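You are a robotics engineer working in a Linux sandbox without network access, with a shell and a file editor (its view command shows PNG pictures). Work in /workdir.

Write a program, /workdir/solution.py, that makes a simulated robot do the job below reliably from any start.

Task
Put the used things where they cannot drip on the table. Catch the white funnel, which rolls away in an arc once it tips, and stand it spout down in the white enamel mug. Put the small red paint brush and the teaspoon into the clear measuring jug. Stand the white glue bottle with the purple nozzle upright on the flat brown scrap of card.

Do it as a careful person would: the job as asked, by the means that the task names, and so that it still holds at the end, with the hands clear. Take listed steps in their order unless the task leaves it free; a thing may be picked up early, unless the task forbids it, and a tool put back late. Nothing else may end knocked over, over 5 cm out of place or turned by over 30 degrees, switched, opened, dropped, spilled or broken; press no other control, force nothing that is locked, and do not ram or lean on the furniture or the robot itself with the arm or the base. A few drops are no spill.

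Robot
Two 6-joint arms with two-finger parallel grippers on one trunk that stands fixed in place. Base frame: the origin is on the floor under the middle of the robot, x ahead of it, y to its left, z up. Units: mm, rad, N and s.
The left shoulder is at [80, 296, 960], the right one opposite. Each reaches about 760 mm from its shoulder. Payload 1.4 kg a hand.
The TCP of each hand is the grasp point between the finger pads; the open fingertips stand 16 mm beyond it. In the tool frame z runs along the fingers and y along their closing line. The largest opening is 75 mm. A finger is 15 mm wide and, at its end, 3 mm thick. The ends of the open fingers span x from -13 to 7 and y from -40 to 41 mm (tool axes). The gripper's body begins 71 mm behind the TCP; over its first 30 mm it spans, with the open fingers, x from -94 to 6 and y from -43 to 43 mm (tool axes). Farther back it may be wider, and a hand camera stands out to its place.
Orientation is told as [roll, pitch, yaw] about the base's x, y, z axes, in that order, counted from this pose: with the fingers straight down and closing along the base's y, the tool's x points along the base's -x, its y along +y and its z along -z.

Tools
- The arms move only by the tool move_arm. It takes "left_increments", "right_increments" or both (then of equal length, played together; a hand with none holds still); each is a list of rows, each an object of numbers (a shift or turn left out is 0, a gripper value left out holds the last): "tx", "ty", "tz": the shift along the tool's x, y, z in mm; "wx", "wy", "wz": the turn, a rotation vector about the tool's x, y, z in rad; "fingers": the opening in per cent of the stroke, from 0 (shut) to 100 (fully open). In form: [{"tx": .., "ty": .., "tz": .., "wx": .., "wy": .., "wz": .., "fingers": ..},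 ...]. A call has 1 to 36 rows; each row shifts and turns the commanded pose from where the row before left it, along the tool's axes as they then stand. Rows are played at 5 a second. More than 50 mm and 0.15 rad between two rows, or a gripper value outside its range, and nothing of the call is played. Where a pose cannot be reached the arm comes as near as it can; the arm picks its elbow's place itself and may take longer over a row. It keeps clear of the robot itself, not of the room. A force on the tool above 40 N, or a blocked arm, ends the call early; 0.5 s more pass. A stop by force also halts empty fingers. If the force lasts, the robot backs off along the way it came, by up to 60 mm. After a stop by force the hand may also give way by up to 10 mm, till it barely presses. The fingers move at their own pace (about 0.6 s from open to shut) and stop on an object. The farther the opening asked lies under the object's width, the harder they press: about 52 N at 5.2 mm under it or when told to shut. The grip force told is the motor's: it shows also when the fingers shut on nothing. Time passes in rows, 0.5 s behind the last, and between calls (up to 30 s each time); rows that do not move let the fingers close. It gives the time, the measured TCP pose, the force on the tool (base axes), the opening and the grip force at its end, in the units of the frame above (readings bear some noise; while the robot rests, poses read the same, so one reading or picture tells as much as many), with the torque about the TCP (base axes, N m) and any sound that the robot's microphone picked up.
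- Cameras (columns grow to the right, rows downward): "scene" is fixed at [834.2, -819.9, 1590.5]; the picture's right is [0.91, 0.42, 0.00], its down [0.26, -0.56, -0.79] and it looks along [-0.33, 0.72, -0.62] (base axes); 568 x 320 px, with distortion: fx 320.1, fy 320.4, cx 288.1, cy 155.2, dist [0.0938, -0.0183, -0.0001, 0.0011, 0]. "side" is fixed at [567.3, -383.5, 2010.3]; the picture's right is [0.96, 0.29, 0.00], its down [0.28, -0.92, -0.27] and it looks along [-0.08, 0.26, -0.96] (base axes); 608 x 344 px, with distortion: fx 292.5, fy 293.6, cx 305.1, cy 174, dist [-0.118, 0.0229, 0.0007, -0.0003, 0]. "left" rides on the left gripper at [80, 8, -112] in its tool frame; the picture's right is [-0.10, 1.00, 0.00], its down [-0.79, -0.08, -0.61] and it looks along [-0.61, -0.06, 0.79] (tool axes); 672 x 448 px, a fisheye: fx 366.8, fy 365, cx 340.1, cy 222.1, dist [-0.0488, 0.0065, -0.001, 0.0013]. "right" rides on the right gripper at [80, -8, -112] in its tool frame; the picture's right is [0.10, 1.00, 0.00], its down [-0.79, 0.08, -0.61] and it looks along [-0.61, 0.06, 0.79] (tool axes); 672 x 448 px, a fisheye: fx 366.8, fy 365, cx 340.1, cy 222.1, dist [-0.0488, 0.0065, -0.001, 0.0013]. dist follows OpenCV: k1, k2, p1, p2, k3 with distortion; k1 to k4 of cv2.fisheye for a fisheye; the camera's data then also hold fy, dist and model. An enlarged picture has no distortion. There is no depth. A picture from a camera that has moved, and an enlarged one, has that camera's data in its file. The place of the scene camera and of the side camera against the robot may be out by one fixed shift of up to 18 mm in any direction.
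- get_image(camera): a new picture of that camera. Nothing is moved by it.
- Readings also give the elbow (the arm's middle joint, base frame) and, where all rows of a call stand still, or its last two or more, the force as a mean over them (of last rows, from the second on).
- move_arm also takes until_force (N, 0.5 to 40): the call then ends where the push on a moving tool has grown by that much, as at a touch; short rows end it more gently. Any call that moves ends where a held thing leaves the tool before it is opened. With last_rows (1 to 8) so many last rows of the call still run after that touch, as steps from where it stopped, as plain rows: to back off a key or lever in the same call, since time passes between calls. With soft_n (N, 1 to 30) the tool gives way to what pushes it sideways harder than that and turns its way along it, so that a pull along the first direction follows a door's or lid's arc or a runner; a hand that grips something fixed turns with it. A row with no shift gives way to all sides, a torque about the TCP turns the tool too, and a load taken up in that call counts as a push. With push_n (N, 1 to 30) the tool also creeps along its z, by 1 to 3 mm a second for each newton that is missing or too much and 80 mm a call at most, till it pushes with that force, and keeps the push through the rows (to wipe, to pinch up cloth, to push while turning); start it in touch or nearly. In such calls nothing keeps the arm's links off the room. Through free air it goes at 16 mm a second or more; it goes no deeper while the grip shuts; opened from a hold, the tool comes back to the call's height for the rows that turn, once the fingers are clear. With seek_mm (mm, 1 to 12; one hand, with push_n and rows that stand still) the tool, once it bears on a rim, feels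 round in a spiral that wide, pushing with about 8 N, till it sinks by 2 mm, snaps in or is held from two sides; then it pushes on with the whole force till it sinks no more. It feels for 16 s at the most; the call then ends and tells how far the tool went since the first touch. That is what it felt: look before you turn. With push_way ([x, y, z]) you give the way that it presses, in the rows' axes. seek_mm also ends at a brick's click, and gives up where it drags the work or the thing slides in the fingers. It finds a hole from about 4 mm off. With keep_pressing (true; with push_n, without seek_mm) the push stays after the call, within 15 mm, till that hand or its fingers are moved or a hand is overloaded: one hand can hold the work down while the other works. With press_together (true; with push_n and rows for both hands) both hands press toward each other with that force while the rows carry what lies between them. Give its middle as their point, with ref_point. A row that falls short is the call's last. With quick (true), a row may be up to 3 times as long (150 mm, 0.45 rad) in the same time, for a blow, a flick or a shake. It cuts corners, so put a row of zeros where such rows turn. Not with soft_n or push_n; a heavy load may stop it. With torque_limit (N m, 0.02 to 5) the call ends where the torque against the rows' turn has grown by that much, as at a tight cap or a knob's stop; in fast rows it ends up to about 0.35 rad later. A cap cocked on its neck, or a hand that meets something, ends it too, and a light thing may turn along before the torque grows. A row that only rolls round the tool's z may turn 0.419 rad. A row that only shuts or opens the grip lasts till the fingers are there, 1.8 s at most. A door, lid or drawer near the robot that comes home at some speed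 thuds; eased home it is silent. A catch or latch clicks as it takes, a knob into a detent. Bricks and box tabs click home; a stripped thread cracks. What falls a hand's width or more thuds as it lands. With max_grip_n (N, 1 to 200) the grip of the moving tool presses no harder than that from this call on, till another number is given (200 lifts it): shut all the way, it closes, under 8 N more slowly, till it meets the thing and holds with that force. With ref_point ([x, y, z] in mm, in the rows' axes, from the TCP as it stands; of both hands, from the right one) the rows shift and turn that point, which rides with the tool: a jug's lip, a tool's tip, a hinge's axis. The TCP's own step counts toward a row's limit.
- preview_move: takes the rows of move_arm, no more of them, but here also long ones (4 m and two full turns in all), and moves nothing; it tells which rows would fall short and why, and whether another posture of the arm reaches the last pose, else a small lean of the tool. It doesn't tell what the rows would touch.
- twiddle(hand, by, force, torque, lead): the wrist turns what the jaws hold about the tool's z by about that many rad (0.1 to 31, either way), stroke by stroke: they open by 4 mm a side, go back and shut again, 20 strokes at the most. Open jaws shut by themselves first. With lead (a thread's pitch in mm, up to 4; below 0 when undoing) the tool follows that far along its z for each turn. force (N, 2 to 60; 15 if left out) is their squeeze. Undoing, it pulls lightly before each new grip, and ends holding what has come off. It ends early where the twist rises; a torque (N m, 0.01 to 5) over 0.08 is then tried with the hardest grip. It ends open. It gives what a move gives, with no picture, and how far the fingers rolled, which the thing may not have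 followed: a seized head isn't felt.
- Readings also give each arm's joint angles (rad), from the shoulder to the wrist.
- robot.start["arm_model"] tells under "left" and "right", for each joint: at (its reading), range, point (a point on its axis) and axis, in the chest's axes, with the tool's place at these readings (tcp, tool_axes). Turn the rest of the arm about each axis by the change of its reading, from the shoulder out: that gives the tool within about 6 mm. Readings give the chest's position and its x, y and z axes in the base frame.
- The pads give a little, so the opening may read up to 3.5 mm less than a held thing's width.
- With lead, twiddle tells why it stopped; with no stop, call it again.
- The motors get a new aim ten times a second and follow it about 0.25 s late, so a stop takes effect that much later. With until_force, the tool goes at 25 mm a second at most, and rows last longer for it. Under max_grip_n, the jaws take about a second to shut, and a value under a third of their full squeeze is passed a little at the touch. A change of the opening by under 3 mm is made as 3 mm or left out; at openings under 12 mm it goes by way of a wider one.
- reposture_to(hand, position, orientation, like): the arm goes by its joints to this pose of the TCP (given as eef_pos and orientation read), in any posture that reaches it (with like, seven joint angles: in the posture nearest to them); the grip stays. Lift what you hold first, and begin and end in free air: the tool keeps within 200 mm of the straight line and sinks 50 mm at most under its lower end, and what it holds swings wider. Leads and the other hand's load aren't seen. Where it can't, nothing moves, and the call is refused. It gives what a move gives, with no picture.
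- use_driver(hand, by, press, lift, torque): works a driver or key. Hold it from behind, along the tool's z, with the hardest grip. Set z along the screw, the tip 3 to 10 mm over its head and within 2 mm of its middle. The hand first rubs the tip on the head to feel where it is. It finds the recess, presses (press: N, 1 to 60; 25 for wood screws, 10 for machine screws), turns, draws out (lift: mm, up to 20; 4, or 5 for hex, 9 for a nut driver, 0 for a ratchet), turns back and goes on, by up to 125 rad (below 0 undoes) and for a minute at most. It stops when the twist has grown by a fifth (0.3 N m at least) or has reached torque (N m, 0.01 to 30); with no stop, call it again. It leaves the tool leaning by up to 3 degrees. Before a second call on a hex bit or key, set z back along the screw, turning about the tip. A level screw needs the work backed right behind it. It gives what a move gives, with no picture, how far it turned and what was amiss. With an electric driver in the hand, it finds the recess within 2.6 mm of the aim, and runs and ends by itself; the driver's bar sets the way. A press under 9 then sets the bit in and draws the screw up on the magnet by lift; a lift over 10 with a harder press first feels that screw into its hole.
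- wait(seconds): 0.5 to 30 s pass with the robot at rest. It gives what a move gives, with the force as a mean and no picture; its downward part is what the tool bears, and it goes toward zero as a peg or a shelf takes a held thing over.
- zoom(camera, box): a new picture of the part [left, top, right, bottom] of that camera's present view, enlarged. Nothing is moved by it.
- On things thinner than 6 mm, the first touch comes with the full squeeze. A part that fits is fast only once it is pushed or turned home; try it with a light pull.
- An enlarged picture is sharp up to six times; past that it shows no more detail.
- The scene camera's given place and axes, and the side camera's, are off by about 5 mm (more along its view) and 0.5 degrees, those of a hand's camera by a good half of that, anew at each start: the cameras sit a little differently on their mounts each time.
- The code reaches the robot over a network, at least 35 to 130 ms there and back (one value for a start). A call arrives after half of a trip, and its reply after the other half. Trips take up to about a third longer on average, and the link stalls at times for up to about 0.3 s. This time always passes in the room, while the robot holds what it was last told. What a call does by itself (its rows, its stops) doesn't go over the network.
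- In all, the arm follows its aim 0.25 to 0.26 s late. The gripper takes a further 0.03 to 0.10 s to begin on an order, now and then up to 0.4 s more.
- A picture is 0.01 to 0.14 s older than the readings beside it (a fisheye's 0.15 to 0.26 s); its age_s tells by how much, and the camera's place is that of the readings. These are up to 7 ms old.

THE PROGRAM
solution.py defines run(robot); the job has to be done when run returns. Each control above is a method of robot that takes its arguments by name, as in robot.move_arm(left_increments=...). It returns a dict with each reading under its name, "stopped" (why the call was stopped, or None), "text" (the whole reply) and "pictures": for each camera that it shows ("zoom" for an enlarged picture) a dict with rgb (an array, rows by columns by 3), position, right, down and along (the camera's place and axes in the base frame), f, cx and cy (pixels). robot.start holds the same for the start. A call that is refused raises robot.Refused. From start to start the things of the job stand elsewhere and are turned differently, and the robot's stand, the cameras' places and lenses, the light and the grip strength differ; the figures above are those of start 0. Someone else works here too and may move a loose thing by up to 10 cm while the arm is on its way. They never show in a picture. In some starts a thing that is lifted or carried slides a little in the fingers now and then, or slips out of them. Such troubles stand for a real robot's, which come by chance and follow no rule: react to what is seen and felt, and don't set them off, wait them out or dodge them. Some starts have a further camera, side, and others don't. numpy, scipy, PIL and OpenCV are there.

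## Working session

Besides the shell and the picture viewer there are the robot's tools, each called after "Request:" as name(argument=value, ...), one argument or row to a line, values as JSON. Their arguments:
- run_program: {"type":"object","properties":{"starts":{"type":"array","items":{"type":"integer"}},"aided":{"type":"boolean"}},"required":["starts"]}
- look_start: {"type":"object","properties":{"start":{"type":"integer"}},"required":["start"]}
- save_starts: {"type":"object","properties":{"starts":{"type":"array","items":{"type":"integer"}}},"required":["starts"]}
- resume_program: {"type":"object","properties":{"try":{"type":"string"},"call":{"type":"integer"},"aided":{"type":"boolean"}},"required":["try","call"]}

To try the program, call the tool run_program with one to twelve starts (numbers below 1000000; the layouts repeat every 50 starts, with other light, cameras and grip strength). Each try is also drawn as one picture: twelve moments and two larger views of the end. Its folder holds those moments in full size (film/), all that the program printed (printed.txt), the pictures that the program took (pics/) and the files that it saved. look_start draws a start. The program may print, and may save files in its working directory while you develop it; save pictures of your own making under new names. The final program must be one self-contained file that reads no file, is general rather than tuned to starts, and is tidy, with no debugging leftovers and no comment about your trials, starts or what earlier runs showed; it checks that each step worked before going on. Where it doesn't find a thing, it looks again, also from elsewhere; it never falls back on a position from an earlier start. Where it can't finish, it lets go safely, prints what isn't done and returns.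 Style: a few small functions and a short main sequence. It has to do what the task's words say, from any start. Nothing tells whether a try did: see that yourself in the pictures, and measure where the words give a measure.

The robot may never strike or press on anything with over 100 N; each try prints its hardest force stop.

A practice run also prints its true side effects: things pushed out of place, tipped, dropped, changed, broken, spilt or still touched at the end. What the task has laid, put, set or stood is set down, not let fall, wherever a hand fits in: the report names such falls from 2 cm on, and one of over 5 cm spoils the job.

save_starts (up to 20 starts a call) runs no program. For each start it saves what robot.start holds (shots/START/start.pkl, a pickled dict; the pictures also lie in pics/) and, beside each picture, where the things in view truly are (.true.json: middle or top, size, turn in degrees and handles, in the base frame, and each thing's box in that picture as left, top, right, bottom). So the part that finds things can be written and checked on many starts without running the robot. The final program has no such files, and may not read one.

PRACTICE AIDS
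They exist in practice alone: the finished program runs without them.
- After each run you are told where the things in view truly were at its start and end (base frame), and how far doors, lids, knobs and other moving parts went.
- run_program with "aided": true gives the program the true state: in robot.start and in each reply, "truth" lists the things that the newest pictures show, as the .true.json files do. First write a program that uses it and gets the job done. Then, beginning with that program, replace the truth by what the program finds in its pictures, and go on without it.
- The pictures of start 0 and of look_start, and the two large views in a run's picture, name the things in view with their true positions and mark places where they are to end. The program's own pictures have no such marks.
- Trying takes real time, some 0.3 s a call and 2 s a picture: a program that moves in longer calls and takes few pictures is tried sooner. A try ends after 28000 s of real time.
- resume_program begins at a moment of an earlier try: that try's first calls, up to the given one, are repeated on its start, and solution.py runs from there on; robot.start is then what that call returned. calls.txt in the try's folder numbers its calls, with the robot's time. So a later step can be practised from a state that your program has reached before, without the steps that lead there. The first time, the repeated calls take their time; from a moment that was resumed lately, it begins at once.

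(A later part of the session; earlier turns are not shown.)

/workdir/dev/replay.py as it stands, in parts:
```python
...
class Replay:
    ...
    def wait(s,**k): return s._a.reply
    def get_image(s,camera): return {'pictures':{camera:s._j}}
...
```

View /workdir/dev/my.png

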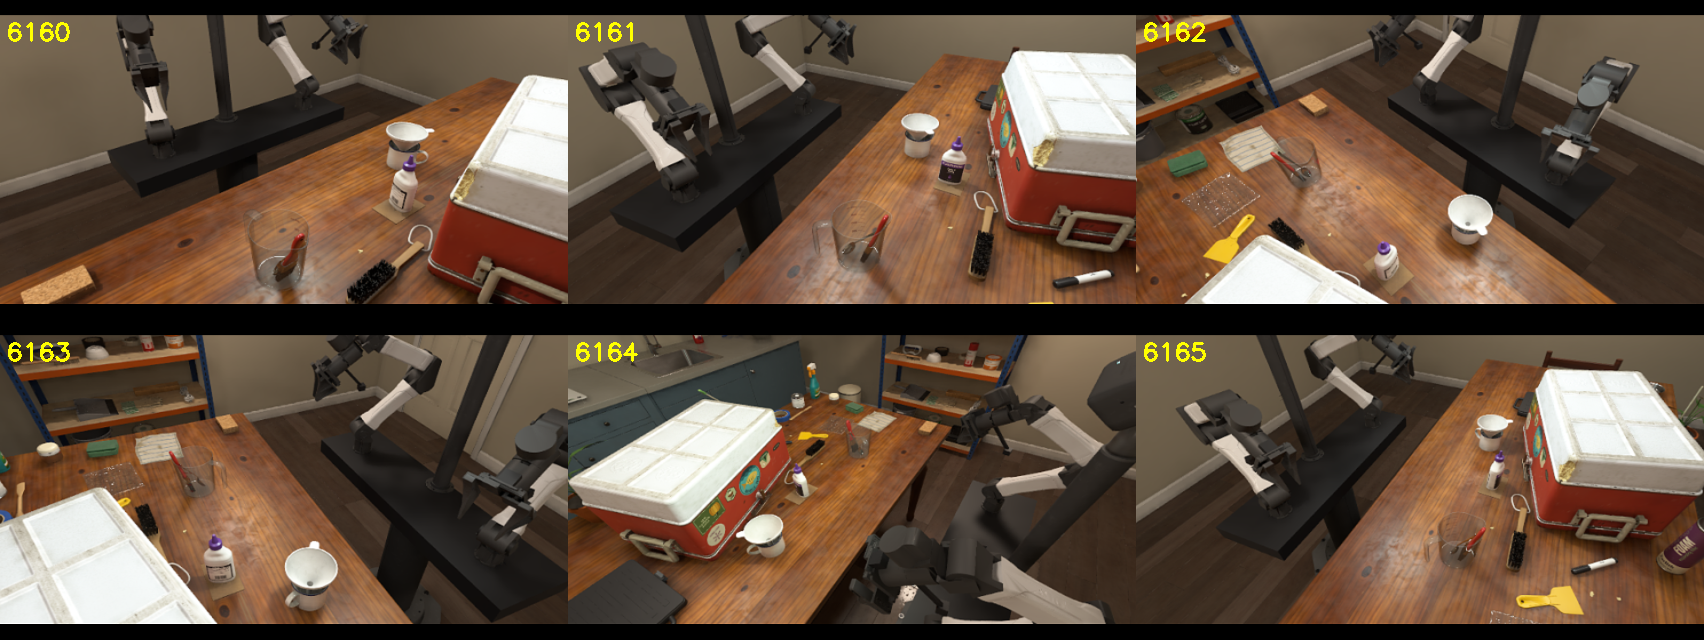

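Request:
run_program(
  starts=[6166,6167,6168,6169,6170,6171],
)

```text
start 6166: the program ran to its end; ended at 565 s after 494 calls; force stops 0; side effects: none; picture: runs/064_start6166/film.png
truly, at the start (base frame, mm): funnel middle [510.0, 236.0, 942.0], turned 107.0 degrees; enamel mug middle [650.0, 387.0, 920.0], turned 0.0 degrees; paint brush middle [497.0, -240.0, 887.0], turned 95.0 degrees; measuring jug middle [689.0, -108.0, 952.0], turned -150.0 degrees; teaspoon middle [444.0, -56.0, 887.0], turned -20.0 degrees; glue bottle middle [497.0, 384.0, 967.0], turned 129.0 degrees; scrap card middle [729.0, 240.0, 881.0], turned -90.0 degrees; sanding block middle [480.0, -500.0, 895.0], turned -90.0 degrees
truly, at the end (base frame, mm): funnel middle [647.0, 383.0, 946.0], turned -26.0 degrees; enamel mug middle [650.0, 387.0, 920.0], turned 0.0 degrees; paint brush middle [738.0, -102.0, 970.0], turned 172.0 degrees; measuring jug middle [689.0, -108.0, 952.0], turned -150.0 degrees; teaspoon middle [721.0, -81.0, 944.0], turned -164.0 degrees; glue bottle middle [731.0, 246.0, 970.0], turned -178.0 degrees; scrap card middle [729.0, 240.0, 881.0], turned -90.0 degrees; sanding block middle [480.0, -500.0, 895.0], turned -90.0 degrees
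truly, parts that move: cooler latch turns from 0 (shut) to 90 (open) degrees: -0 at the start, -0 to -0 on the way, -0 at the end; cooler lid turns from 0 (shut) to 100 (open) degrees: -0 at the start, -0 to -0 on the way, -0 at the end; drain end carrying handle turns from 0 (shut) to 168 (open) degrees: -0 at the start, -0 to -0 on the way, -0 at the end
deliver spoon - the spoon has moved

start 6167: the program ran to its end; ended at 556 s after 538 calls; force stops 0; side effects: none; picture: runs/064_start6167/film.png
truly, at the start (base frame, mm): funnel middle [555.0, -49.0, 942.0], turned 91.0 degrees; enamel mug middle [600.0, 209.0, 920.0], turned 1.0 degrees; paint brush middle [445.0, -242.0, 887.0], turned 147.0 degrees; measuring jug middle [709.0, -276.0, 952.0], turned -93.0 degrees; teaspoon middle [414.0, -58.0, 887.0], turned 76.0 degrees; glue bottle middle [430.0, 332.0, 967.0], turned -62.0 degrees; scrap card middle [729.0, 90.0, 881.0], turned -90.0 degrees; sanding block middle [480.0, -650.0, 895.0], turned -90.0 degrees
truly, at the end (base frame, mm): funnel middle [590.0, 199.0, 946.0], turned -75.0 degrees; enamel mug middle [600.0, 209.0, 920.0], turned 1.0 degrees; paint brush middle [736.0, -258.0, 967.0], turned 178.0 degrees; measuring jug middle [709.0, -276.0, 952.0], turned -93.0 degrees; teaspoon middle [717.0, -251.0, 948.0], turned -178.0 degrees; glue bottle middle [727.0, 93.0, 970.0], turned -93.0 degrees; scrap card middle [729.0, 90.0, 881.0], turned -90.0 degrees
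truly, parts that move: cooler latch turns from 0 (shut) to 90 (open) degrees: -0 at the start, -0 to -0 on the way, -0 at the end; plain end carrying handle turns from 0 (shut) to 168 (open) degrees: -0 at the start, -0 to -0 on the way, -0 at the end; tool case lid turns from 0 (shut) to 105 (open) degrees: -0 at the start, -0 to -0 on the way, -0 at the end; tool case clasp turns from 0 (shut) to 75 (open) degrees: 0 at the start, 0 to 0 on the way, 0 at the end; drain end carrying handle turns from 0 (shut) to 168 (open) degrees: -0 at the start, -0 to -0 on the way, -0 at the end; cooler lid turns from 0 (shut) to 100 (open) degrees: -0 at the start, -0 to -0 on the way, -0 at the end
deliver brush - the brush has moved

start 6168: the program ran to its end; ended at 613 s after 487 calls; force stops 0; side effects: none; picture: runs/064_start6168/film.png
truly, at the start (base frame, mm): funnel middle [564.0, 118.0, 942.0], turned 3.0 degrees; enamel mug middle [642.0, 400.0, 920.0], turned 13.0 degrees; paint brush middle [450.0, -319.0, 887.0], turned 54.0 degrees; measuring jug middle [629.0, -246.0, 952.0], turned 60.0 degrees; teaspoon middle [426.0, -98.0, 887.0], turned 114.0 degrees; glue bottle middle [429.0, 251.0, 967.0], turned 76.0 degrees; scrap card middle [729.0, 140.0, 881.0], turned -90.0 degrees; sanding block middle [480.0, -600.0, 895.0], turned -90.0 degrees
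truly, at the end (base frame, mm): funnel middle [636.0, 404.0, 946.0], turned 39.0 degrees; enamel mug middle [642.0, 400.0, 920.0], turned 13.0 degrees; paint brush middle [654.0, -266.0, 969.0], turned 178.0 degrees; measuring jug middle [629.0, -246.0, 952.0], turned 61.0 degrees; teaspoon middle [631.0, -250.0, 940.0], turned -152.0 degrees; glue bottle middle [729.0, 142.0, 970.0], turned 95.0 degrees; scrap card middle [729.0, 140.0, 881.0], turned -90.0 degrees; sanding block middle [480.0, -600.0, 895.0], turned -90.0 degrees
truly, parts that move: cooler latch turns from 0 (shut) to 90 (open) degrees: -0 at the start, -0 to -0 on the way, -0 at the end; tool case clasp turns from 0 (shut) to 75 (open) degrees: 0 at the start, 0 to 0 on the way, 0 at the end; plain end carrying handle turns from 0 (shut) to 168 (open) degrees: -0 at the start, -0 to -0 on the way, -0 at the end; cooler lid turns from 0 (shut) to 100 (open) degrees: -0 at the start, -0 to -0 on the way, -0 at the end; tool case lid turns from 0 (shut) to 105 (open) degrees: -0 at the start, -0 to -0 on the way, -0 at the end; drain end carrying handle turns from 0 (shut) to 168 (open) degrees: -0 at the start, -0 to -0 on the way, -0 at the end
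deliver funnel - the funnel has moved
deliver spoon - the right arm stopped: stopped in row 1 (right hand): the held thing left the tool; the commanded pose is now the measured one

start 6169: the program ran to its end; ended at 612 s after 562 calls; force stops 0; side effects: none; picture: runs/064_start6169/film.png
truly, at the start (base frame, mm): funnel middle [520.0, 55.0, 942.0], turned 2.0 degrees; enamel mug middle [570.0, 210.0, 920.0], turned -32.0 degrees; paint brush middle [463.0, -411.0, 887.0], turned -89.0 degrees; measuring jug middle [698.0, -246.0, 952.0], turned 93.0 degrees; teaspoon middle [565.0, -150.0, 887.0], turned 68.0 degrees; glue bottle middle [473.0, 380.0, 967.0], turned 98.0 degrees; scrap card middle [729.0, 90.0, 881.0], turned -90.0 degrees; sanding block middle [480.0, -650.0, 895.0], turned -90.0 degrees
truly, at the end (base frame, mm): funnel middle [563.0, 210.0, 946.0], turned -59.0 degrees; enamel mug middle [570.0, 210.0, 920.0], turned -32.0 degrees; paint brush middle [735.0, -268.0, 970.0], turned 177.0 degrees; measuring jug middle [698.0, -246.0, 952.0], turned 93.0 degrees; teaspoon middle [722.0, -251.0, 948.0], turned -154.0 degrees; glue bottle middle [730.0, 86.0, 970.0], turned 88.0 degrees; scrap card middle [729.0, 90.0, 881.0], turned -90.0 degrees
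truly, parts that move: cooler latch turns from 0 (shut) to 90 (open) degrees: -0 at the start, -0 to -0 on the way, -0 at the end; tool case clasp turns from 0 (shut) to 75 (open) degrees: 0 at the start, 0 to 0 on the way, 0 at the end; plain end carrying handle turns from 0 (shut) to 168 (open) degrees: -0 at the start, -0 to -0 on the way, -0 at the end; tool case lid turns from 0 (shut) to 105 (open) degrees: -0 at the start, -0 to -0 on the way, -0 at the end; drain end carrying handle turns from 0 (shut) to 168 (open) degrees: -0 at the start, -0 to -0 on the way, -0 at the end; cooler lid turns from 0 (shut) to 100 (open) degrees: -0 at the start, -0 to -0 on the way, -0 at the end
deliver brush - the right arm stopped: stopped in row 7 (right hand): the held thing left the tool; the commanded pose is now the measured one

start 6170: the program ran to its end; ended at 566 s after 502 calls; force stops 0; side effects: none; picture: runs/064_start6170/film.png
truly, at the start (base frame, mm): funnel middle [601.0, 56.0, 942.0], turned 54.0 degrees; enamel mug middle [573.0, 349.0, 920.0], turned -40.0 degrees; paint brush middle [449.0, -314.0, 887.0], turned 65.0 degrees; measuring jug middle [682.0, -201.0, 952.0], turned 20.0 degrees; teaspoon middle [454.0, 67.0, 887.0], turned -112.0 degrees; glue bottle middle [443.0, 389.0, 967.0], turned -129.0 degrees; scrap card middle [729.0, 190.0, 881.0], turned -90.0 degrees; sanding block middle [480.0, -550.0, 895.0], turned -90.0 degrees
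truly, at the end (base frame, mm): funnel middle [572.0, 357.0, 946.0], turned -21.0 degrees; enamel mug middle [573.0, 349.0, 920.0], turned -40.0 degrees; paint brush middle [702.0, -202.0, 970.0], turned -177.0 degrees; measuring jug middle [682.0, -201.0, 952.0], turned 20.0 degrees; teaspoon middle [674.0, -217.0, 940.0], turned 167.0 degrees; glue bottle middle [730.0, 195.0, 970.0], turned 174.0 degrees; scrap card middle [729.0, 190.0, 881.0], turned -90.0 degrees; sanding block middle [480.0, -550.0, 895.0], turned -90.0 degrees
truly, parts that move: cooler latch turns from 0 (shut) to 90 (open) degrees: -0 at the start, -0 to -0 on the way, -0 at the end; tool case clasp turns from 0 (shut) to 75 (open) degrees: 0 at the start, 0 to 0 on the way, 0 at the end; cooler lid turns from 0 (shut) to 100 (open) degrees: -0 at the start, -0 to -0 on the way, -0 at the end; drain end carrying handle turns from 0 (shut) to 168 (open) degrees: -0 at the start, -0 to -0 on the way, -0 at the end
deliver brush - the brush has moved

start 6171: the program ran to its end; ended at 1600 s after 1104 calls; force stops 0; side effects: funnel on the floor; funnel was dropped, not set down; picture: runs/064_start6171/film.png
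truly, at the start (base frame, mm): funnel middle [602.0, 54.0, 942.0], turned -81.0 degrees; enamel mug middle [628.0, 320.0, 920.0], turned 36.0 degrees; paint brush middle [446.0, -417.0, 887.0], turned -102.0 degrees; measuring jug middle [663.0, -241.0, 952.0], turned 25.0 degrees; teaspoon middle [583.0, -74.0, 887.0], turned -172.0 degrees; glue bottle middle [470.0, 151.0, 967.0], turned 136.0 degrees; scrap card middle [729.0, 90.0, 881.0], turned -90.0 degrees; sanding block middle [480.0, -650.0, 895.0], turned -90.0 degrees
truly, at the end (base frame, mm): funnel middle [-74.0, -617.0, 25.0], turned -140.0 degrees; enamel mug middle [628.0, 320.0, 920.0], turned 36.0 degrees; paint brush middle [688.0, -247.0, 971.0], turned 174.0 degrees; measuring jug middle [663.0, -241.0, 952.0], turned 25.0 degrees; teaspoon middle [656.0, -257.0, 940.0], turned 174.0 degrees; glue bottle middle [729.0, 89.0, 970.0], turned 161.0 degrees; scrap card middle [729.0, 90.0, 881.0], turned -90.0 degrees
truly, parts that move: cooler latch turns from 0 (shut) to 90 (open) degrees: -0 at the start, -0 to -0 on the way, -0 at the end; tool case clasp turns from 0 (shut) to 75 (open) degrees: 0 at the start, 0 to 0 on the way, 0 at the end; plain end carrying handle turns from 0 (shut) to 168 (open) degrees: -0 at the start, -0 to -0 on the way, -0 at the end; tool case lid turns from 0 (shut) to 105 (open) degrees: -0 at the start, -0 to -0 on the way, -0 at the end; cooler lid turns from 0 (shut) to 100 (open) degrees: -0 at the start, -0 to -0 on the way, -0 at the end; drain end carrying handle turns from 0 (shut) to 168 (open) degrees: -0 at the start, -0 to -0 on the way, -0 at the end
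deliver funnel - the left arm stopped: stopped in row 1 (right hand): the held thing left the tool; the commanded pose is now the measured one
deliver funnel - the funnel is no longer held
deliver funnel - the funnel or the mug is not to be seen
deliver funnel - the funnel or the mug is not to be seen
deliver funnel - the funnel or the mug is not to be seen
deliver funnel - the funnel or the mug is not to be seen
deliver funnel - the funnel or the mug is not to be seen
deliver funnel - the funnel or the mug is not to be seen
deliver funnel - the funnel or the mug is not to be seen
deliver funnel - the funnel or the mug is not to be seen
deliver funnel - the funnel or the mug is not to be seen
deliver funnel - the funnel or the mug is not to be seen
deliver funnel - the funnel or the mug is not to be seen
deliver funnel - the funnel or the mug is not to be seen
deliver spoon - something is in the way of the right arm
Not done: the funnel is not in its place.
```

```bash
cd /workdir && head -c 600 runs/064_start6171/calls.txt; echo; awk 'NR>=60 && NR<=175' runs/064_start6171/calls.txt | cut -c1-170; cat dev/film.py
```

```text
1 2.0 s move_arm
2 4.7 s move_arm
3 6.0 s move_arm
4 8.0 s move_arm
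5 10.7 s move_arm
6 11.9 s move_arm
7 12.0 s zoom
8 12.1 s zoom
9 12.2 s zoom
10 12.3 s zoom
11 12.4 s zoom
12 12.6 s zoom
13 12.7 s zoom
14 12.8 s zoom
15 12.9 s zoom
16 13.0 s zoom
17 13.1 s zoom
18 13.2 s zoom
19 13.4 s zoom
20 13.5 s zoom
21 20.7 s move_arm
22 21.8 s wait
23 21.9 s get_image
24 25.0 s move_arm
25 26.1 s wait
26 26.2 s get_image
27 30.9 s move_arm
28 32.0 s wait
29 32.1 s get_image
30 37.4 s move_arm
31 38.5 s wait
32 38.6 s get_image
33 40.6 s move_arm
34 41.8 s wait
35 41.9 s get_image
36 47.7 s move_arm

60 121.3 s zoom
61 123.2 s move_arm
62 124.3 s wait
63 124.4 s get_image
64 125.7 s wait
65 125.8 s get_image
66 126.0 s zoom
67 126.1 s zoom
68 127.4 s move_arm
69 128.6 s move_arm
70 129.8 s move_arm
71 131.0 s move_arm
72 133.0 s move_arm
73 134.2 s move_arm
74 135.3 s wait
75 135.4 s get_image
76 136.7 s wait
77 136.8 s get_image
78 137.1 s zoom
79 137.2 s zoom
80 144.2 s move_arm
81 145.4 s move_arm
82 146.5 s wait
83 146.6 s get_image
84 147.9 s wait
85 148.0 s get_image
86 148.2 s zoom
87 148.3 s zoom
88 151.7 s move_arm
89 155.9 s move_arm
90 157.0 s wait
91 157.1 s get_image
92 158.3 s wait
93 158.4 s get_image
94 158.7 s zoom
95 158.8 s zoom
96 160.7 s move_arm
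97 161.9 s move_arm
98 163.2 s move_arm
99 164.2 s wait
100 164.3 s get_image
101 165.5 s wait
102 165.6 s get_image
103 165.9 s zoom
104 166.0 s zoom
105 167.3 s move_arm
106 168.6 s move_arm
107 169.8 s move_arm
108 171.1 s move_arm
109 172.5 s move_arm
110 173.7 s move_arm
111 175.7 s move_arm
112 180.0 s move_arm
113 181.1 s wait
114 181.2 s get_image
115 182.4 s wait
116 182.5 s get_image
117 182.8 s zoom
118 182.9 s zoom
119 184.1 s move_arm
120 185.3 s move_arm
121 187.3 s move_arm
122 192.6 s move_arm
123 192.7 s zoom
124 192.8 s zoom
125 192.9 s zoom
126 193.0 s zoom
127 193.1 s zoom
128 193.2 s zoom
129 193.3 s zoom
130 193.4 s zoom
131 193.6 s zoom
132 193.7 s zoom
133 193.8 s zoom
134 193.9 s zoom
135 194.0 s zoom
136 194.1 s zoom
137 201.2 s move_arm
138 202.2 s wait
139 202.3 s get_image
140 205.8 s move_arm
141 206.9 s wait
142 207.0 s get_image
143 211.8 s move_arm
144 212.9 s wait
145 213.0 s get_image
146 218.4 s move_arm
147 219.5 s wait
148 219.6 s get_image
149 221.8 s move_arm
150 222.9 s wait
151 223.0 s get_image
152 229.0 s move_arm
153 236.3 s move_arm
154 237.4 s wait
155 237.5 s get_image
156 240.7 s move_arm
157 241.8 s wait
158 241.9 s get_image
159 246.7 s move_arm
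160 247.8 s wait
161 247.9 s get_image
162 253.4 s move_arm
163 254.5 s wait
164 254.6 s get_image
165 256.9 s move_arm
166 258.0 s wait
167 258.1 s get_image
168 264.2 s move_arm
169 273.8 s zoom
170 273.9 s zoom
171 274.0 s zoom
172 274.1 s zoom
173 274.2 s zoom
174 274.3 s zoom
175 274.4 s zoom
import sys,glob,os,re,cv2,numpy as np
d,a,b=sys.argv[1],float(sys.argv[2]),float(sys.argv[3]); kinds=sys.argv[4].split(',') if len(sys.argv)>4 else None
W=int(sys.argv[5]) if len(sys.argv)>5 else 420
calls=[l.split() for l in open(d+'/calls.txt')]; calls=[c for c in calls if c[3] in('get_image','zoom')]
ps=sorted(glob.glob(d+'/pics/*.png'),key=lambda p:int(os.path.basename(p).split('_')[0]))
ps=[p for p in ps if not os.path.basename(p).startswith('000')]
print(len(calls),len(ps))
T=[]
for c,p in zip(calls,ps):
    if a<=float(c[1])<=b and (not kinds or any(k in p.split('/')[-1] for k in kinds)):
        im=cv2.imread(p); im=cv2.resize(im,(W,W*2//3),interpolation=cv2.INTER_AREA)
        cv2.putText(im,'%s c%s %ss'%(os.path.basename(p),c[0],c[1]),(3,14),0,0.45,(0,255,255),1); T.append(im)
n=1700//W
while len(T)%n: T.append(T[0]*0)
cv2.imwrite('/workdir/dev/my.png',np.vstack([np.hstack(T[i:i+n]) for i in range(0,len(T),n)]))
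```

View /workdir/runs/064_start6171/film.png

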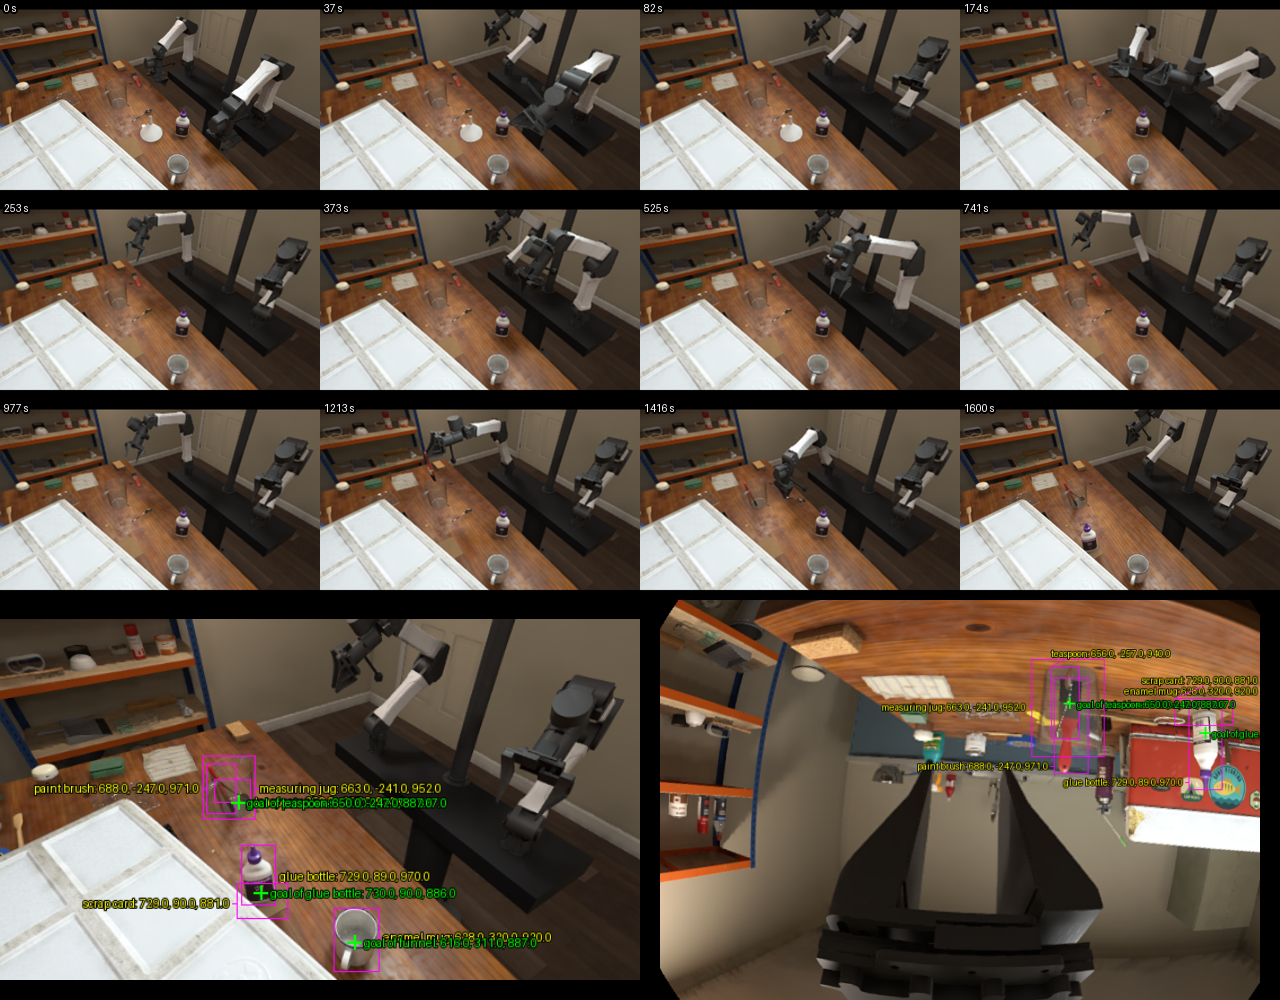

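```bash
cd /workdir && python dev/film.py runs/064_start6171 144 194 left,right,zoom 420; ls runs/064_start6171/film | head -20
```

```text
552 552
00_0s.png
01_37s.png
02_82s.png
03_174s.png
04_253s.png
05_373s.png
06_525s.png
07_741s.png
08_977s.png
09_1213s.png
10_1416s.png
11_1600s.png
```

View /workdir/dev/my.png

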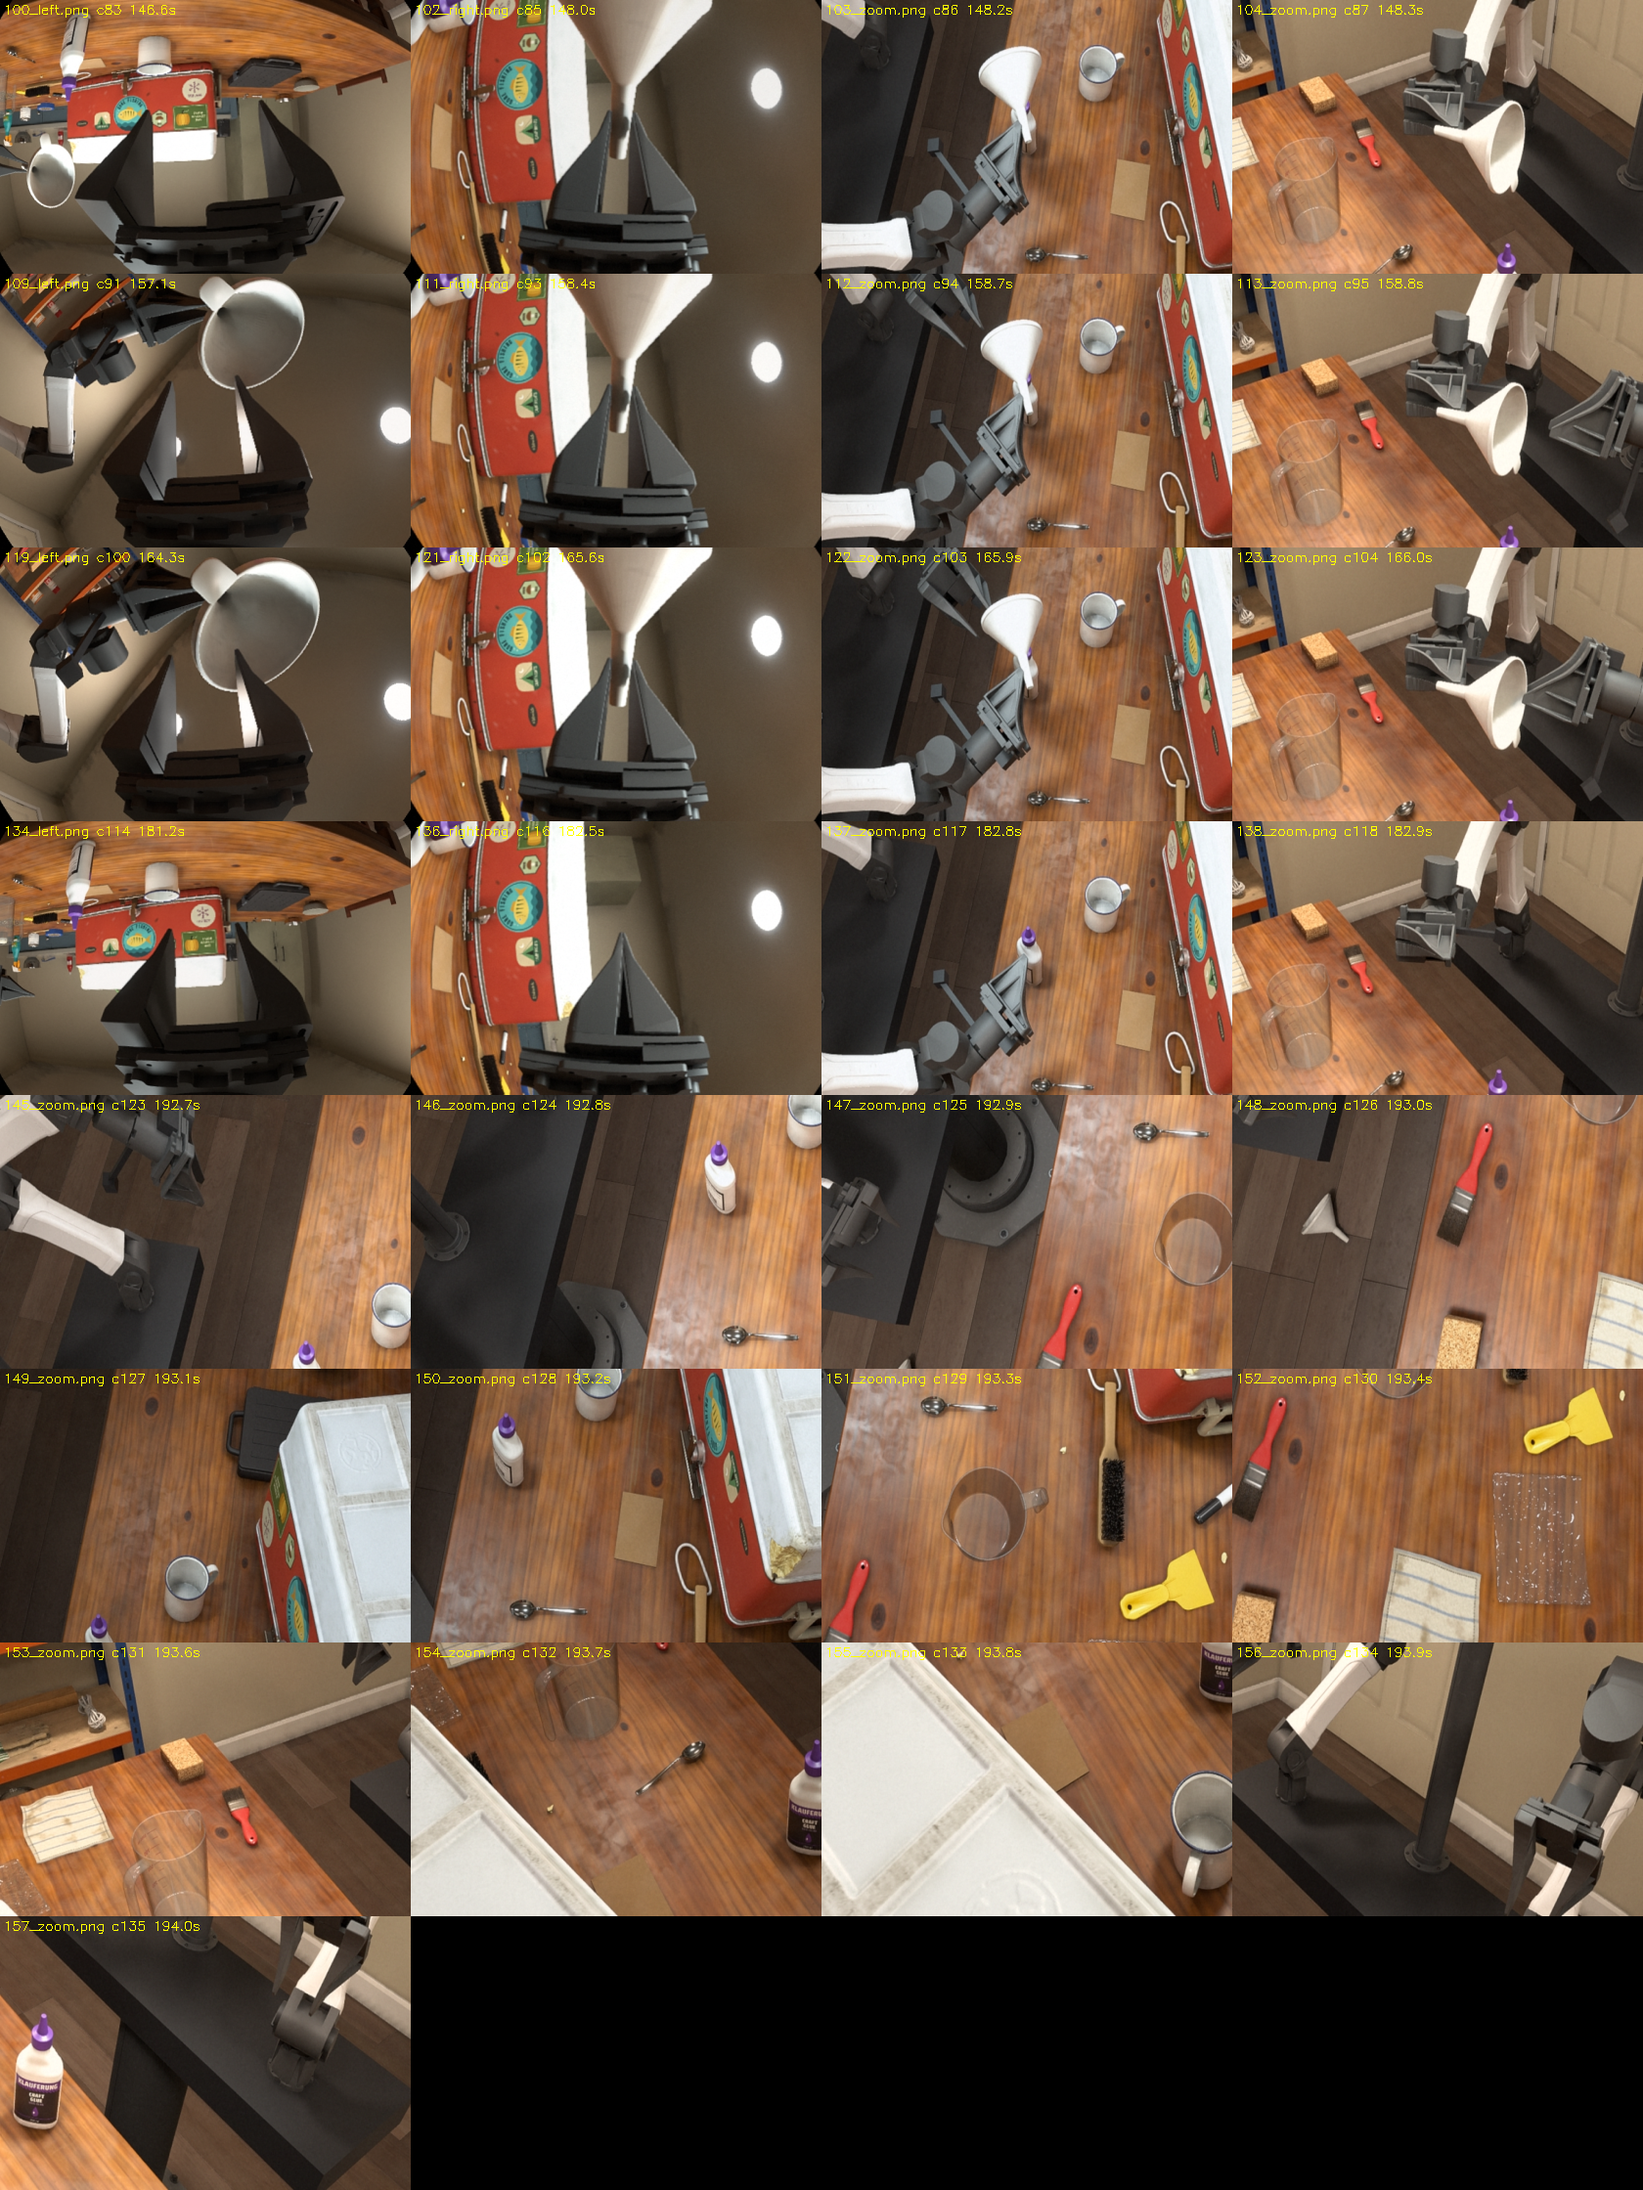

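```bash
cd /workdir && cat > solution.py <<'E'
def run(robot):
    s=robot.start
    print(s.get('text','')[:1500])
    for c in ('left','right'):
        r=robot.get_image(camera=c)
    r=robot.zoom(camera='side',box=[150,60,400,200])
    r=robot.wait(seconds=0.5)
    print(r['text'][:1200])
    print([ (t['name'],t['centre']) for t in (r.get('truth') or {}).get('things',[])] if isinstance(r.get('truth'),dict) else r.get('truth'))
E
```

```text
(no output)
```

Request:
resume_program(
  try="064_start6171",
  call=108,
  aided=true,
)

```text
start 6171: the program ran to its end; ended at 173 s after 4 calls; force stops 0; side effects: funnel is still touched; picture: runs/065_start6171/film.png
truly, at the start (base frame, mm): funnel middle [602.0, 54.0, 942.0], turned -81.0 degrees; enamel mug middle [628.0, 320.0, 920.0], turned 36.0 degrees; paint brush middle [446.0, -417.0, 887.0], turned -102.0 degrees; measuring jug middle [663.0, -241.0, 952.0], turned 25.0 degrees; teaspoon middle [583.0, -74.0, 887.0], turned -172.0 degrees; glue bottle middle [470.0, 151.0, 967.0], turned 136.0 degrees; scrap card middle [729.0, 90.0, 881.0], turned -90.0 degrees; sanding block middle [480.0, -650.0, 895.0], turned -90.0 degrees
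truly, at the end (base frame, mm): funnel middle [486.0, 68.0, 1174.0], turned 147.0 degrees; enamel mug middle [628.0, 320.0, 920.0], turned 36.0 degrees; paint brush middle [446.0, -417.0, 887.0], turned -102.0 degrees; measuring jug middle [663.0, -241.0, 952.0], turned 25.0 degrees; teaspoon middle [583.0, -74.0, 887.0], turned -172.0 degrees; glue bottle middle [470.0, 151.0, 967.0], turned 136.0 degrees; scrap card middle [729.0, 90.0, 881.0], turned -90.0 degrees; crumb of old foam middle [775.0, -110.0, 883.0], turned 30.0 degrees; cooler latch middle [804.0, 212.0, 944.0], turned to -0.0 degrees (shut 0.0, open 90.0)
truly, parts that move: cooler latch turns from 0 (shut) to 90 (open) degrees: -0 at the start, -0 to -0 on the way, -0 at the end; tool case clasp turns from 0 (shut) to 75 (open) degrees: 0 at the start, 0 to 0 on the way, 0 at the end; plain end carrying handle turns from 0 (shut) to 168 (open) degrees: -0 at the start, -0 to -0 on the way, -0 at the end; tool case lid turns from 0 (shut) to 105 (open) degrees: -0 at the start, -0 to -0 on the way, -0 at the end
e tool's z of: [1.571, -2.269]
chest position: [0.1, -0.0, 960.0]
chest axes: [[1.0, 0.0, 0.0], [0.0, 1.0, 0.0], [0.0, 0.0, 1.0]]
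stopped in row 1 (right hand): the held thing left the tool; the commanded pose is now the measured one
t: 172.5
left_eef_pos: [428.7, 94.5, 1169.7]
left_orientation: [1.988, -1.108, -2.754]
left_force: [0.7, 0.5, 0.2]
left_mean force: [0.21, 0.19, -0.09]
left_ft_torque: [-0.04, 0.04, -0.03]
left_grip_width: 7.2
left_grasp_force: 50.9
left_joint angles: [0.38, -0.328, 0.0, 2.32, -0.62, 1.154, -0.346]
left_elbow: [0.1, 324.0, 1210.0]
right_eef_pos: [507.1, 21.0, 1153.5]
right_orientation: [1.735, 0.099, -0.687]
right_force: [0.9, 0.0, -0.2]
right_mean force: [0.37, 0.1, 0.21]
right_ft_torque: [0.0, -0.01, -0.07]
right_grip_width: 0.0
right_grasp_force: 35.9
right_joint angles: [0.421, 0.335, 0.0, 1.887, -0.831, 1.131, 1.749]
right_elbow: [156.9, -255.9, 1208.9]
chest position: [0.1, -0.0, 960.0]
chest axes: [[1.0, 0.0, 0.0], [0.0, 1.0, 0.0], [0.0, 0.0, 1.0]]
[{'name': 'funnel', 'centre': [486.0, 68.0, 1174.0], 'size': [135.0, 115.0, 125.0], 'yaw': 147.0, 'tilt': 102, 'foot_top_z': [1089.0, 1260.0]}, {'name': 'enamel mug', 'centre': [628.0, 320.0, 920.0], 'size': [118.0, 86.0, 80.0], 'yaw': 36.0, 'tilt': 0, 'foot_top_z': [880.0, 960.0], 'handles': [[674.0, 353.0, 931.0]]}, {'name': 'paint brush', 'centre': [446.0, -417.0, 887.0], 'size': [176.0, 41.0, 13.0], 'yaw': -102.0, 'tilt': 0, 'foot_top_z': [880.0, 893.0], 'handles': [[456.0, -367.0, 886.0]]}, {'name': 'measuring jug', 'centre': [663.0, -241.0, 952.0], 'size': [173.0, 120.0, 145.0], 'yaw': 25.0, 'tilt': 0, 'foot_top_z': [880.0, 1025.0], 'handles': [[736.0, -207.0, 960.0]]}, {'name': 'teaspoon', 'centre': [583.0, -74.0, 887.0], 'size': [140.0, 29.0, 14.0], 'yaw': -172.0, 'tilt': 0, 'foot_top_z': [880.0, 894.0], 'handles': [[602.0, -71.0, 887.0]]}, {'name': 'glue bottle', 'centre': [470.0, 151.0, 967.0], 'size': [66.0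, 42.0, 175.0], 'yaw': 136.0, 'tilt': 0, 'foot_top_z': [880.0, 1055.0]}, {'name': 'scrap card', 'centre': [729.0, 90.0, 881.0], 'size': [120.0, 80.0, 3.0], 'yaw': -90.0, 'tilt': 0, 'foot_top_z': [880.0, 883.0]}, {'name': 'crumb of old foam', 'centre': [775.0, -110.0, 883.0], 'size': [13.0, 10.0, 7.0], 'yaw': 30.0, 'tilt': 0, 'foot_top_z': [880.0, 887.0]}, {'name': 'cooler latch', 'centre': [804.0, 212.0, 944.0], 'handles': [[800.0, 214.0, 966.0]], 'moves': 'turns', 'axis': [0.96, 0.28, 0.0], 'pivot': [808.0, 212.0, 940.0], 'now': -0.0, 'shut_open': [0.0, 90.0]}]
```

```bash
cd /workdir && head -c 1300 runs/065_start6171/printed.txt; cat > solution.py <<'E'
def show(tag,r):
    print(tag, r['stopped'], '| R', r['right_eef_pos'], r['right_orientation'], r['right_force'], r['right_ft_torque'], '| L', r['left_eef_pos'], r['left_force'])
def run(robot):
    up=[{'tz':-30}]*4
    show('up',robot.move_arm(left_increments=up,right_increments=up))
    show('r',robot.move_arm(right_increments=[{'tx':-20,'ty':10,'wy':0.05}]*4))
    show('w',robot.wait(seconds=1))
    print(robot.preview_move(right_increments=[{'tx':0}])['text'][:400])
    for k in range(3):
        show('l',robot.move_arm(left_increments=[{'tx':-10*(-1)**k,'ty':10*(-1)**k}]*5,until_force=0.5))
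        show('w',robot.wait(seconds=1))
    for k in range(2):
        show('r',robot.move_arm(right_increments=[{'tx':20,'ty':-10,'wy':-0.05}]*2))
        show('r',robot.move_arm(right_increments=[{'tx':-20,'ty':10,'wy':0.05}]*2))
E
```

```text
t: 171.1
left_eef_pos: [428.7, 94.6, 1169.7]
left_orientation: [1.988, -1.108, -2.754]
left_force: [-0.6, -0.3, -0.5]
left_mean force: [-2.57, 1.99, -1.35]
left_ft_torque: [-0.02, 0.01, -0.01]
left_grip_width: 7.2
left_grasp_force: 51.1
left_joint angles: [0.38, -0.328, 0.0, 2.32, -0.62, 1.154, -0.346]
left_elbow: [0.1, 324.0, 1210.0]
right_eef_pos: [507.1, 21.0, 1153.5]
right_orientation: [1.735, 0.099, -0.687]
right_force: [-0.2, -0.4, -0.4]
right_mean force: [2.74, 1.63, -0.71]
right_ft_torque: [0.0, 0.01, -0.01]
right_grip_width: 0.0
right_grasp_force: 35.8
right_joint angles: [0.421, 0.335, 0.0, 1.887, -0.831, 1.131, 1.749]
right_elbow: [156.9, -255.9, 1208.9]
left joints allow a turn about the tool's z of: [1.571, -2.269]
chest position: [0.1, -0.0, 960.0]
chest axes: [[1.0, 0.0, 0.0], [0.0, 1.0, 0.0], [0.0, 0.0, 1.0]]
stopped in row 1 (right hand): the held thing left the tool; the commanded pose is now the measured one
t: 172.5
left_eef_pos: [428.7, 94.5, 1169.7]
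left_orientation: [1.988, -1.108, -2.754]
left_force: [0.7, 0.5, 0.2]
left_mean force: [0.21, 0.19, -0.09]
left_ft_torque: [-0.04, 0.04, -0.03]
left_grip_width: 7.2
left_grasp_force: 50.9
left_joint angles: [0.38, -0.328, 0.0, 2.32, -0.62, 1.154, -0.346]
left_elbow: [0.1, 324.0, 1210.0]
right_eef_pos: [507.1, 21.
```

Request:
run_program(
  starts=[6171],
  aided=true,
)

```text
start 6171: the program ran to its end; ended at 16 s after 14 calls; force stops 0; side effects: none; picture: runs/066_start6171/film.png
truly, at the start (base frame, mm): funnel middle [602.0, 54.0, 942.0], turned -81.0 degrees; enamel mug middle [628.0, 320.0, 920.0], turned 36.0 degrees; paint brush middle [446.0, -417.0, 887.0], turned -102.0 degrees; measuring jug middle [663.0, -241.0, 952.0], turned 25.0 degrees; teaspoon middle [583.0, -74.0, 887.0], turned -172.0 degrees; glue bottle middle [470.0, 151.0, 967.0], turned 136.0 degrees; scrap card middle [729.0, 90.0, 881.0], turned -90.0 degrees; sanding block middle [480.0, -650.0, 895.0], turned -90.0 degrees
truly, at the end (base frame, mm): funnel middle [602.0, 54.0, 942.0], turned -81.0 degrees; enamel mug middle [628.0, 320.0, 920.0], turned 36.0 degrees; paint brush middle [446.0, -417.0, 887.0], turned -102.0 degrees; measuring jug middle [663.0, -241.0, 952.0], turned 25.0 degrees; teaspoon middle [583.0, -74.0, 887.0], turned -172.0 degrees; glue bottle middle [470.0, 151.0, 967.0], turned 136.0 degrees; scrap card middle [729.0, 90.0, 881.0], turned -90.0 degrees; sanding block middle [480.0, -650.0, 895.0], turned -90.0 degrees
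up None | R [303.4, -297.8, 999.2] [0.003, 0.025, 0.01] [-1.9, -0.4, -2.9] [-0.01, -0.1, -0.04] | L [304.3, 302.4, 999.0] [-3.7, 0.1, -4.3]
r None | R [339.0, -281.4, 1003.8] [0.002, 0.098, 0.014] [-6.2, -2.1, -4.8] [-0.03, -0.02, 0.07] | L [304.4, 302.7, 999.2] [0.0, 0.0, -2.0]
w None | R [339.4, -281.4, 1003.8] [0.0, 0.096, 0.014] [-3.5, -1.2, -2.2] [-0.01, -0.06, 0.05] | L [304.5, 302.7, 999.3] [-0.5, -0.7, -1.3]
every row is in reach
l stopped in row 1 (left hand): the force on the tool changed by as much as was asked; the commanded pose now lies on the row's line, as far along as the tool got | R [339.4, -281.8, 1003.7] [0.0, 0.094, 0.014] [-0.3, 0.3, 0.3] [-0.02, 0.02, 0.01] | L [305.9, 302.8, 1000.1] [1.5, -0.7, 0.5]
w None | R [339.4, -281.8, 1003.7] [0.0, 0.094, 0.014] [-0.1, -0.8, -0.7] [-0.02, 0.0, -0.02] | L [305.8, 302.8, 1000.1] [1.7, 0.5, 1.4]
l stopped in row 1 (left hand): the force on the tool changed by as much as was asked; the commanded pose now lies on the row's line, as far along as the tool got | R [339.6, -282.2, 1003.8] [0.0, 0.094, 0.014] [0.1, 0.1, -0.2] [-0.01, 0.0, -0.05] | L [304.3, 303.0, 998.9] [-3.6, -0.9, -1.8]
w None | R [339.6, -282.2, 1003.8] [0.0, 0.094, 0.014] [-0.1, 0.2, 0.2] [0.0, 0.03, -0.02] | L [304.4, 302.9, 998.9] [-1.6, -0.5, -0.9]
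l stopped in row 1 (left hand): the force on the tool changed by as much as was asked; the commanded pose now lies on the row's line, as far along as the tool got | R [339.6, -282.1, 1003.8] [0.0, 0.094, 0.014] [-0.2, -0.2, 0.8] [-0.01, -0.02, -0.01] | L [304.5, 302.8, 998.8] [-0.5, 1.2, -0.4]
w None | R [339.6, -282.1, 1003.8] [0.0, 0.094, 0.014] [0.0, 0.8, -0.7] [-0.01, 0.01, -0.02] | L [304.5, 303.3, 998.8] [1.3, 0.0, 0.7]
r None | R [303.2, -300.8, 1007.6] [0.002, -0.003, 0.011] [3.2, 1.5, 2.8] [0.01, 0.01, -0.04] | L [304.5, 303.3, 998.8] [0.9, -0.5, -0.3]
r None | R [338.2, -284.4, 1004.8] [0.0, 0.092, 0.012] [-6.6, 0.5, -4.2] [-0.03, -0.03, 0.02] | L [304.5, 303.3, 998.8] [0.9, 0.0, 0.0]
r None | R [302.6, -301.7, 1007.6] [0.003, -0.003, 0.009] [5.5, 0.5, 3.2] [0.01, 0.06, 0.0] | L [304.5, 303.2, 998.8] [1.4, -0.5, -0.2]
r None | R [337.4, -284.7, 1006.1] [0.0, 0.094, 0.018] [-7.2, -0.7, -3.2] [-0.05, -0.04, 0.03] | L [304.5, 303.4, 998.8] [1.8, -1.4, -1.4]
```

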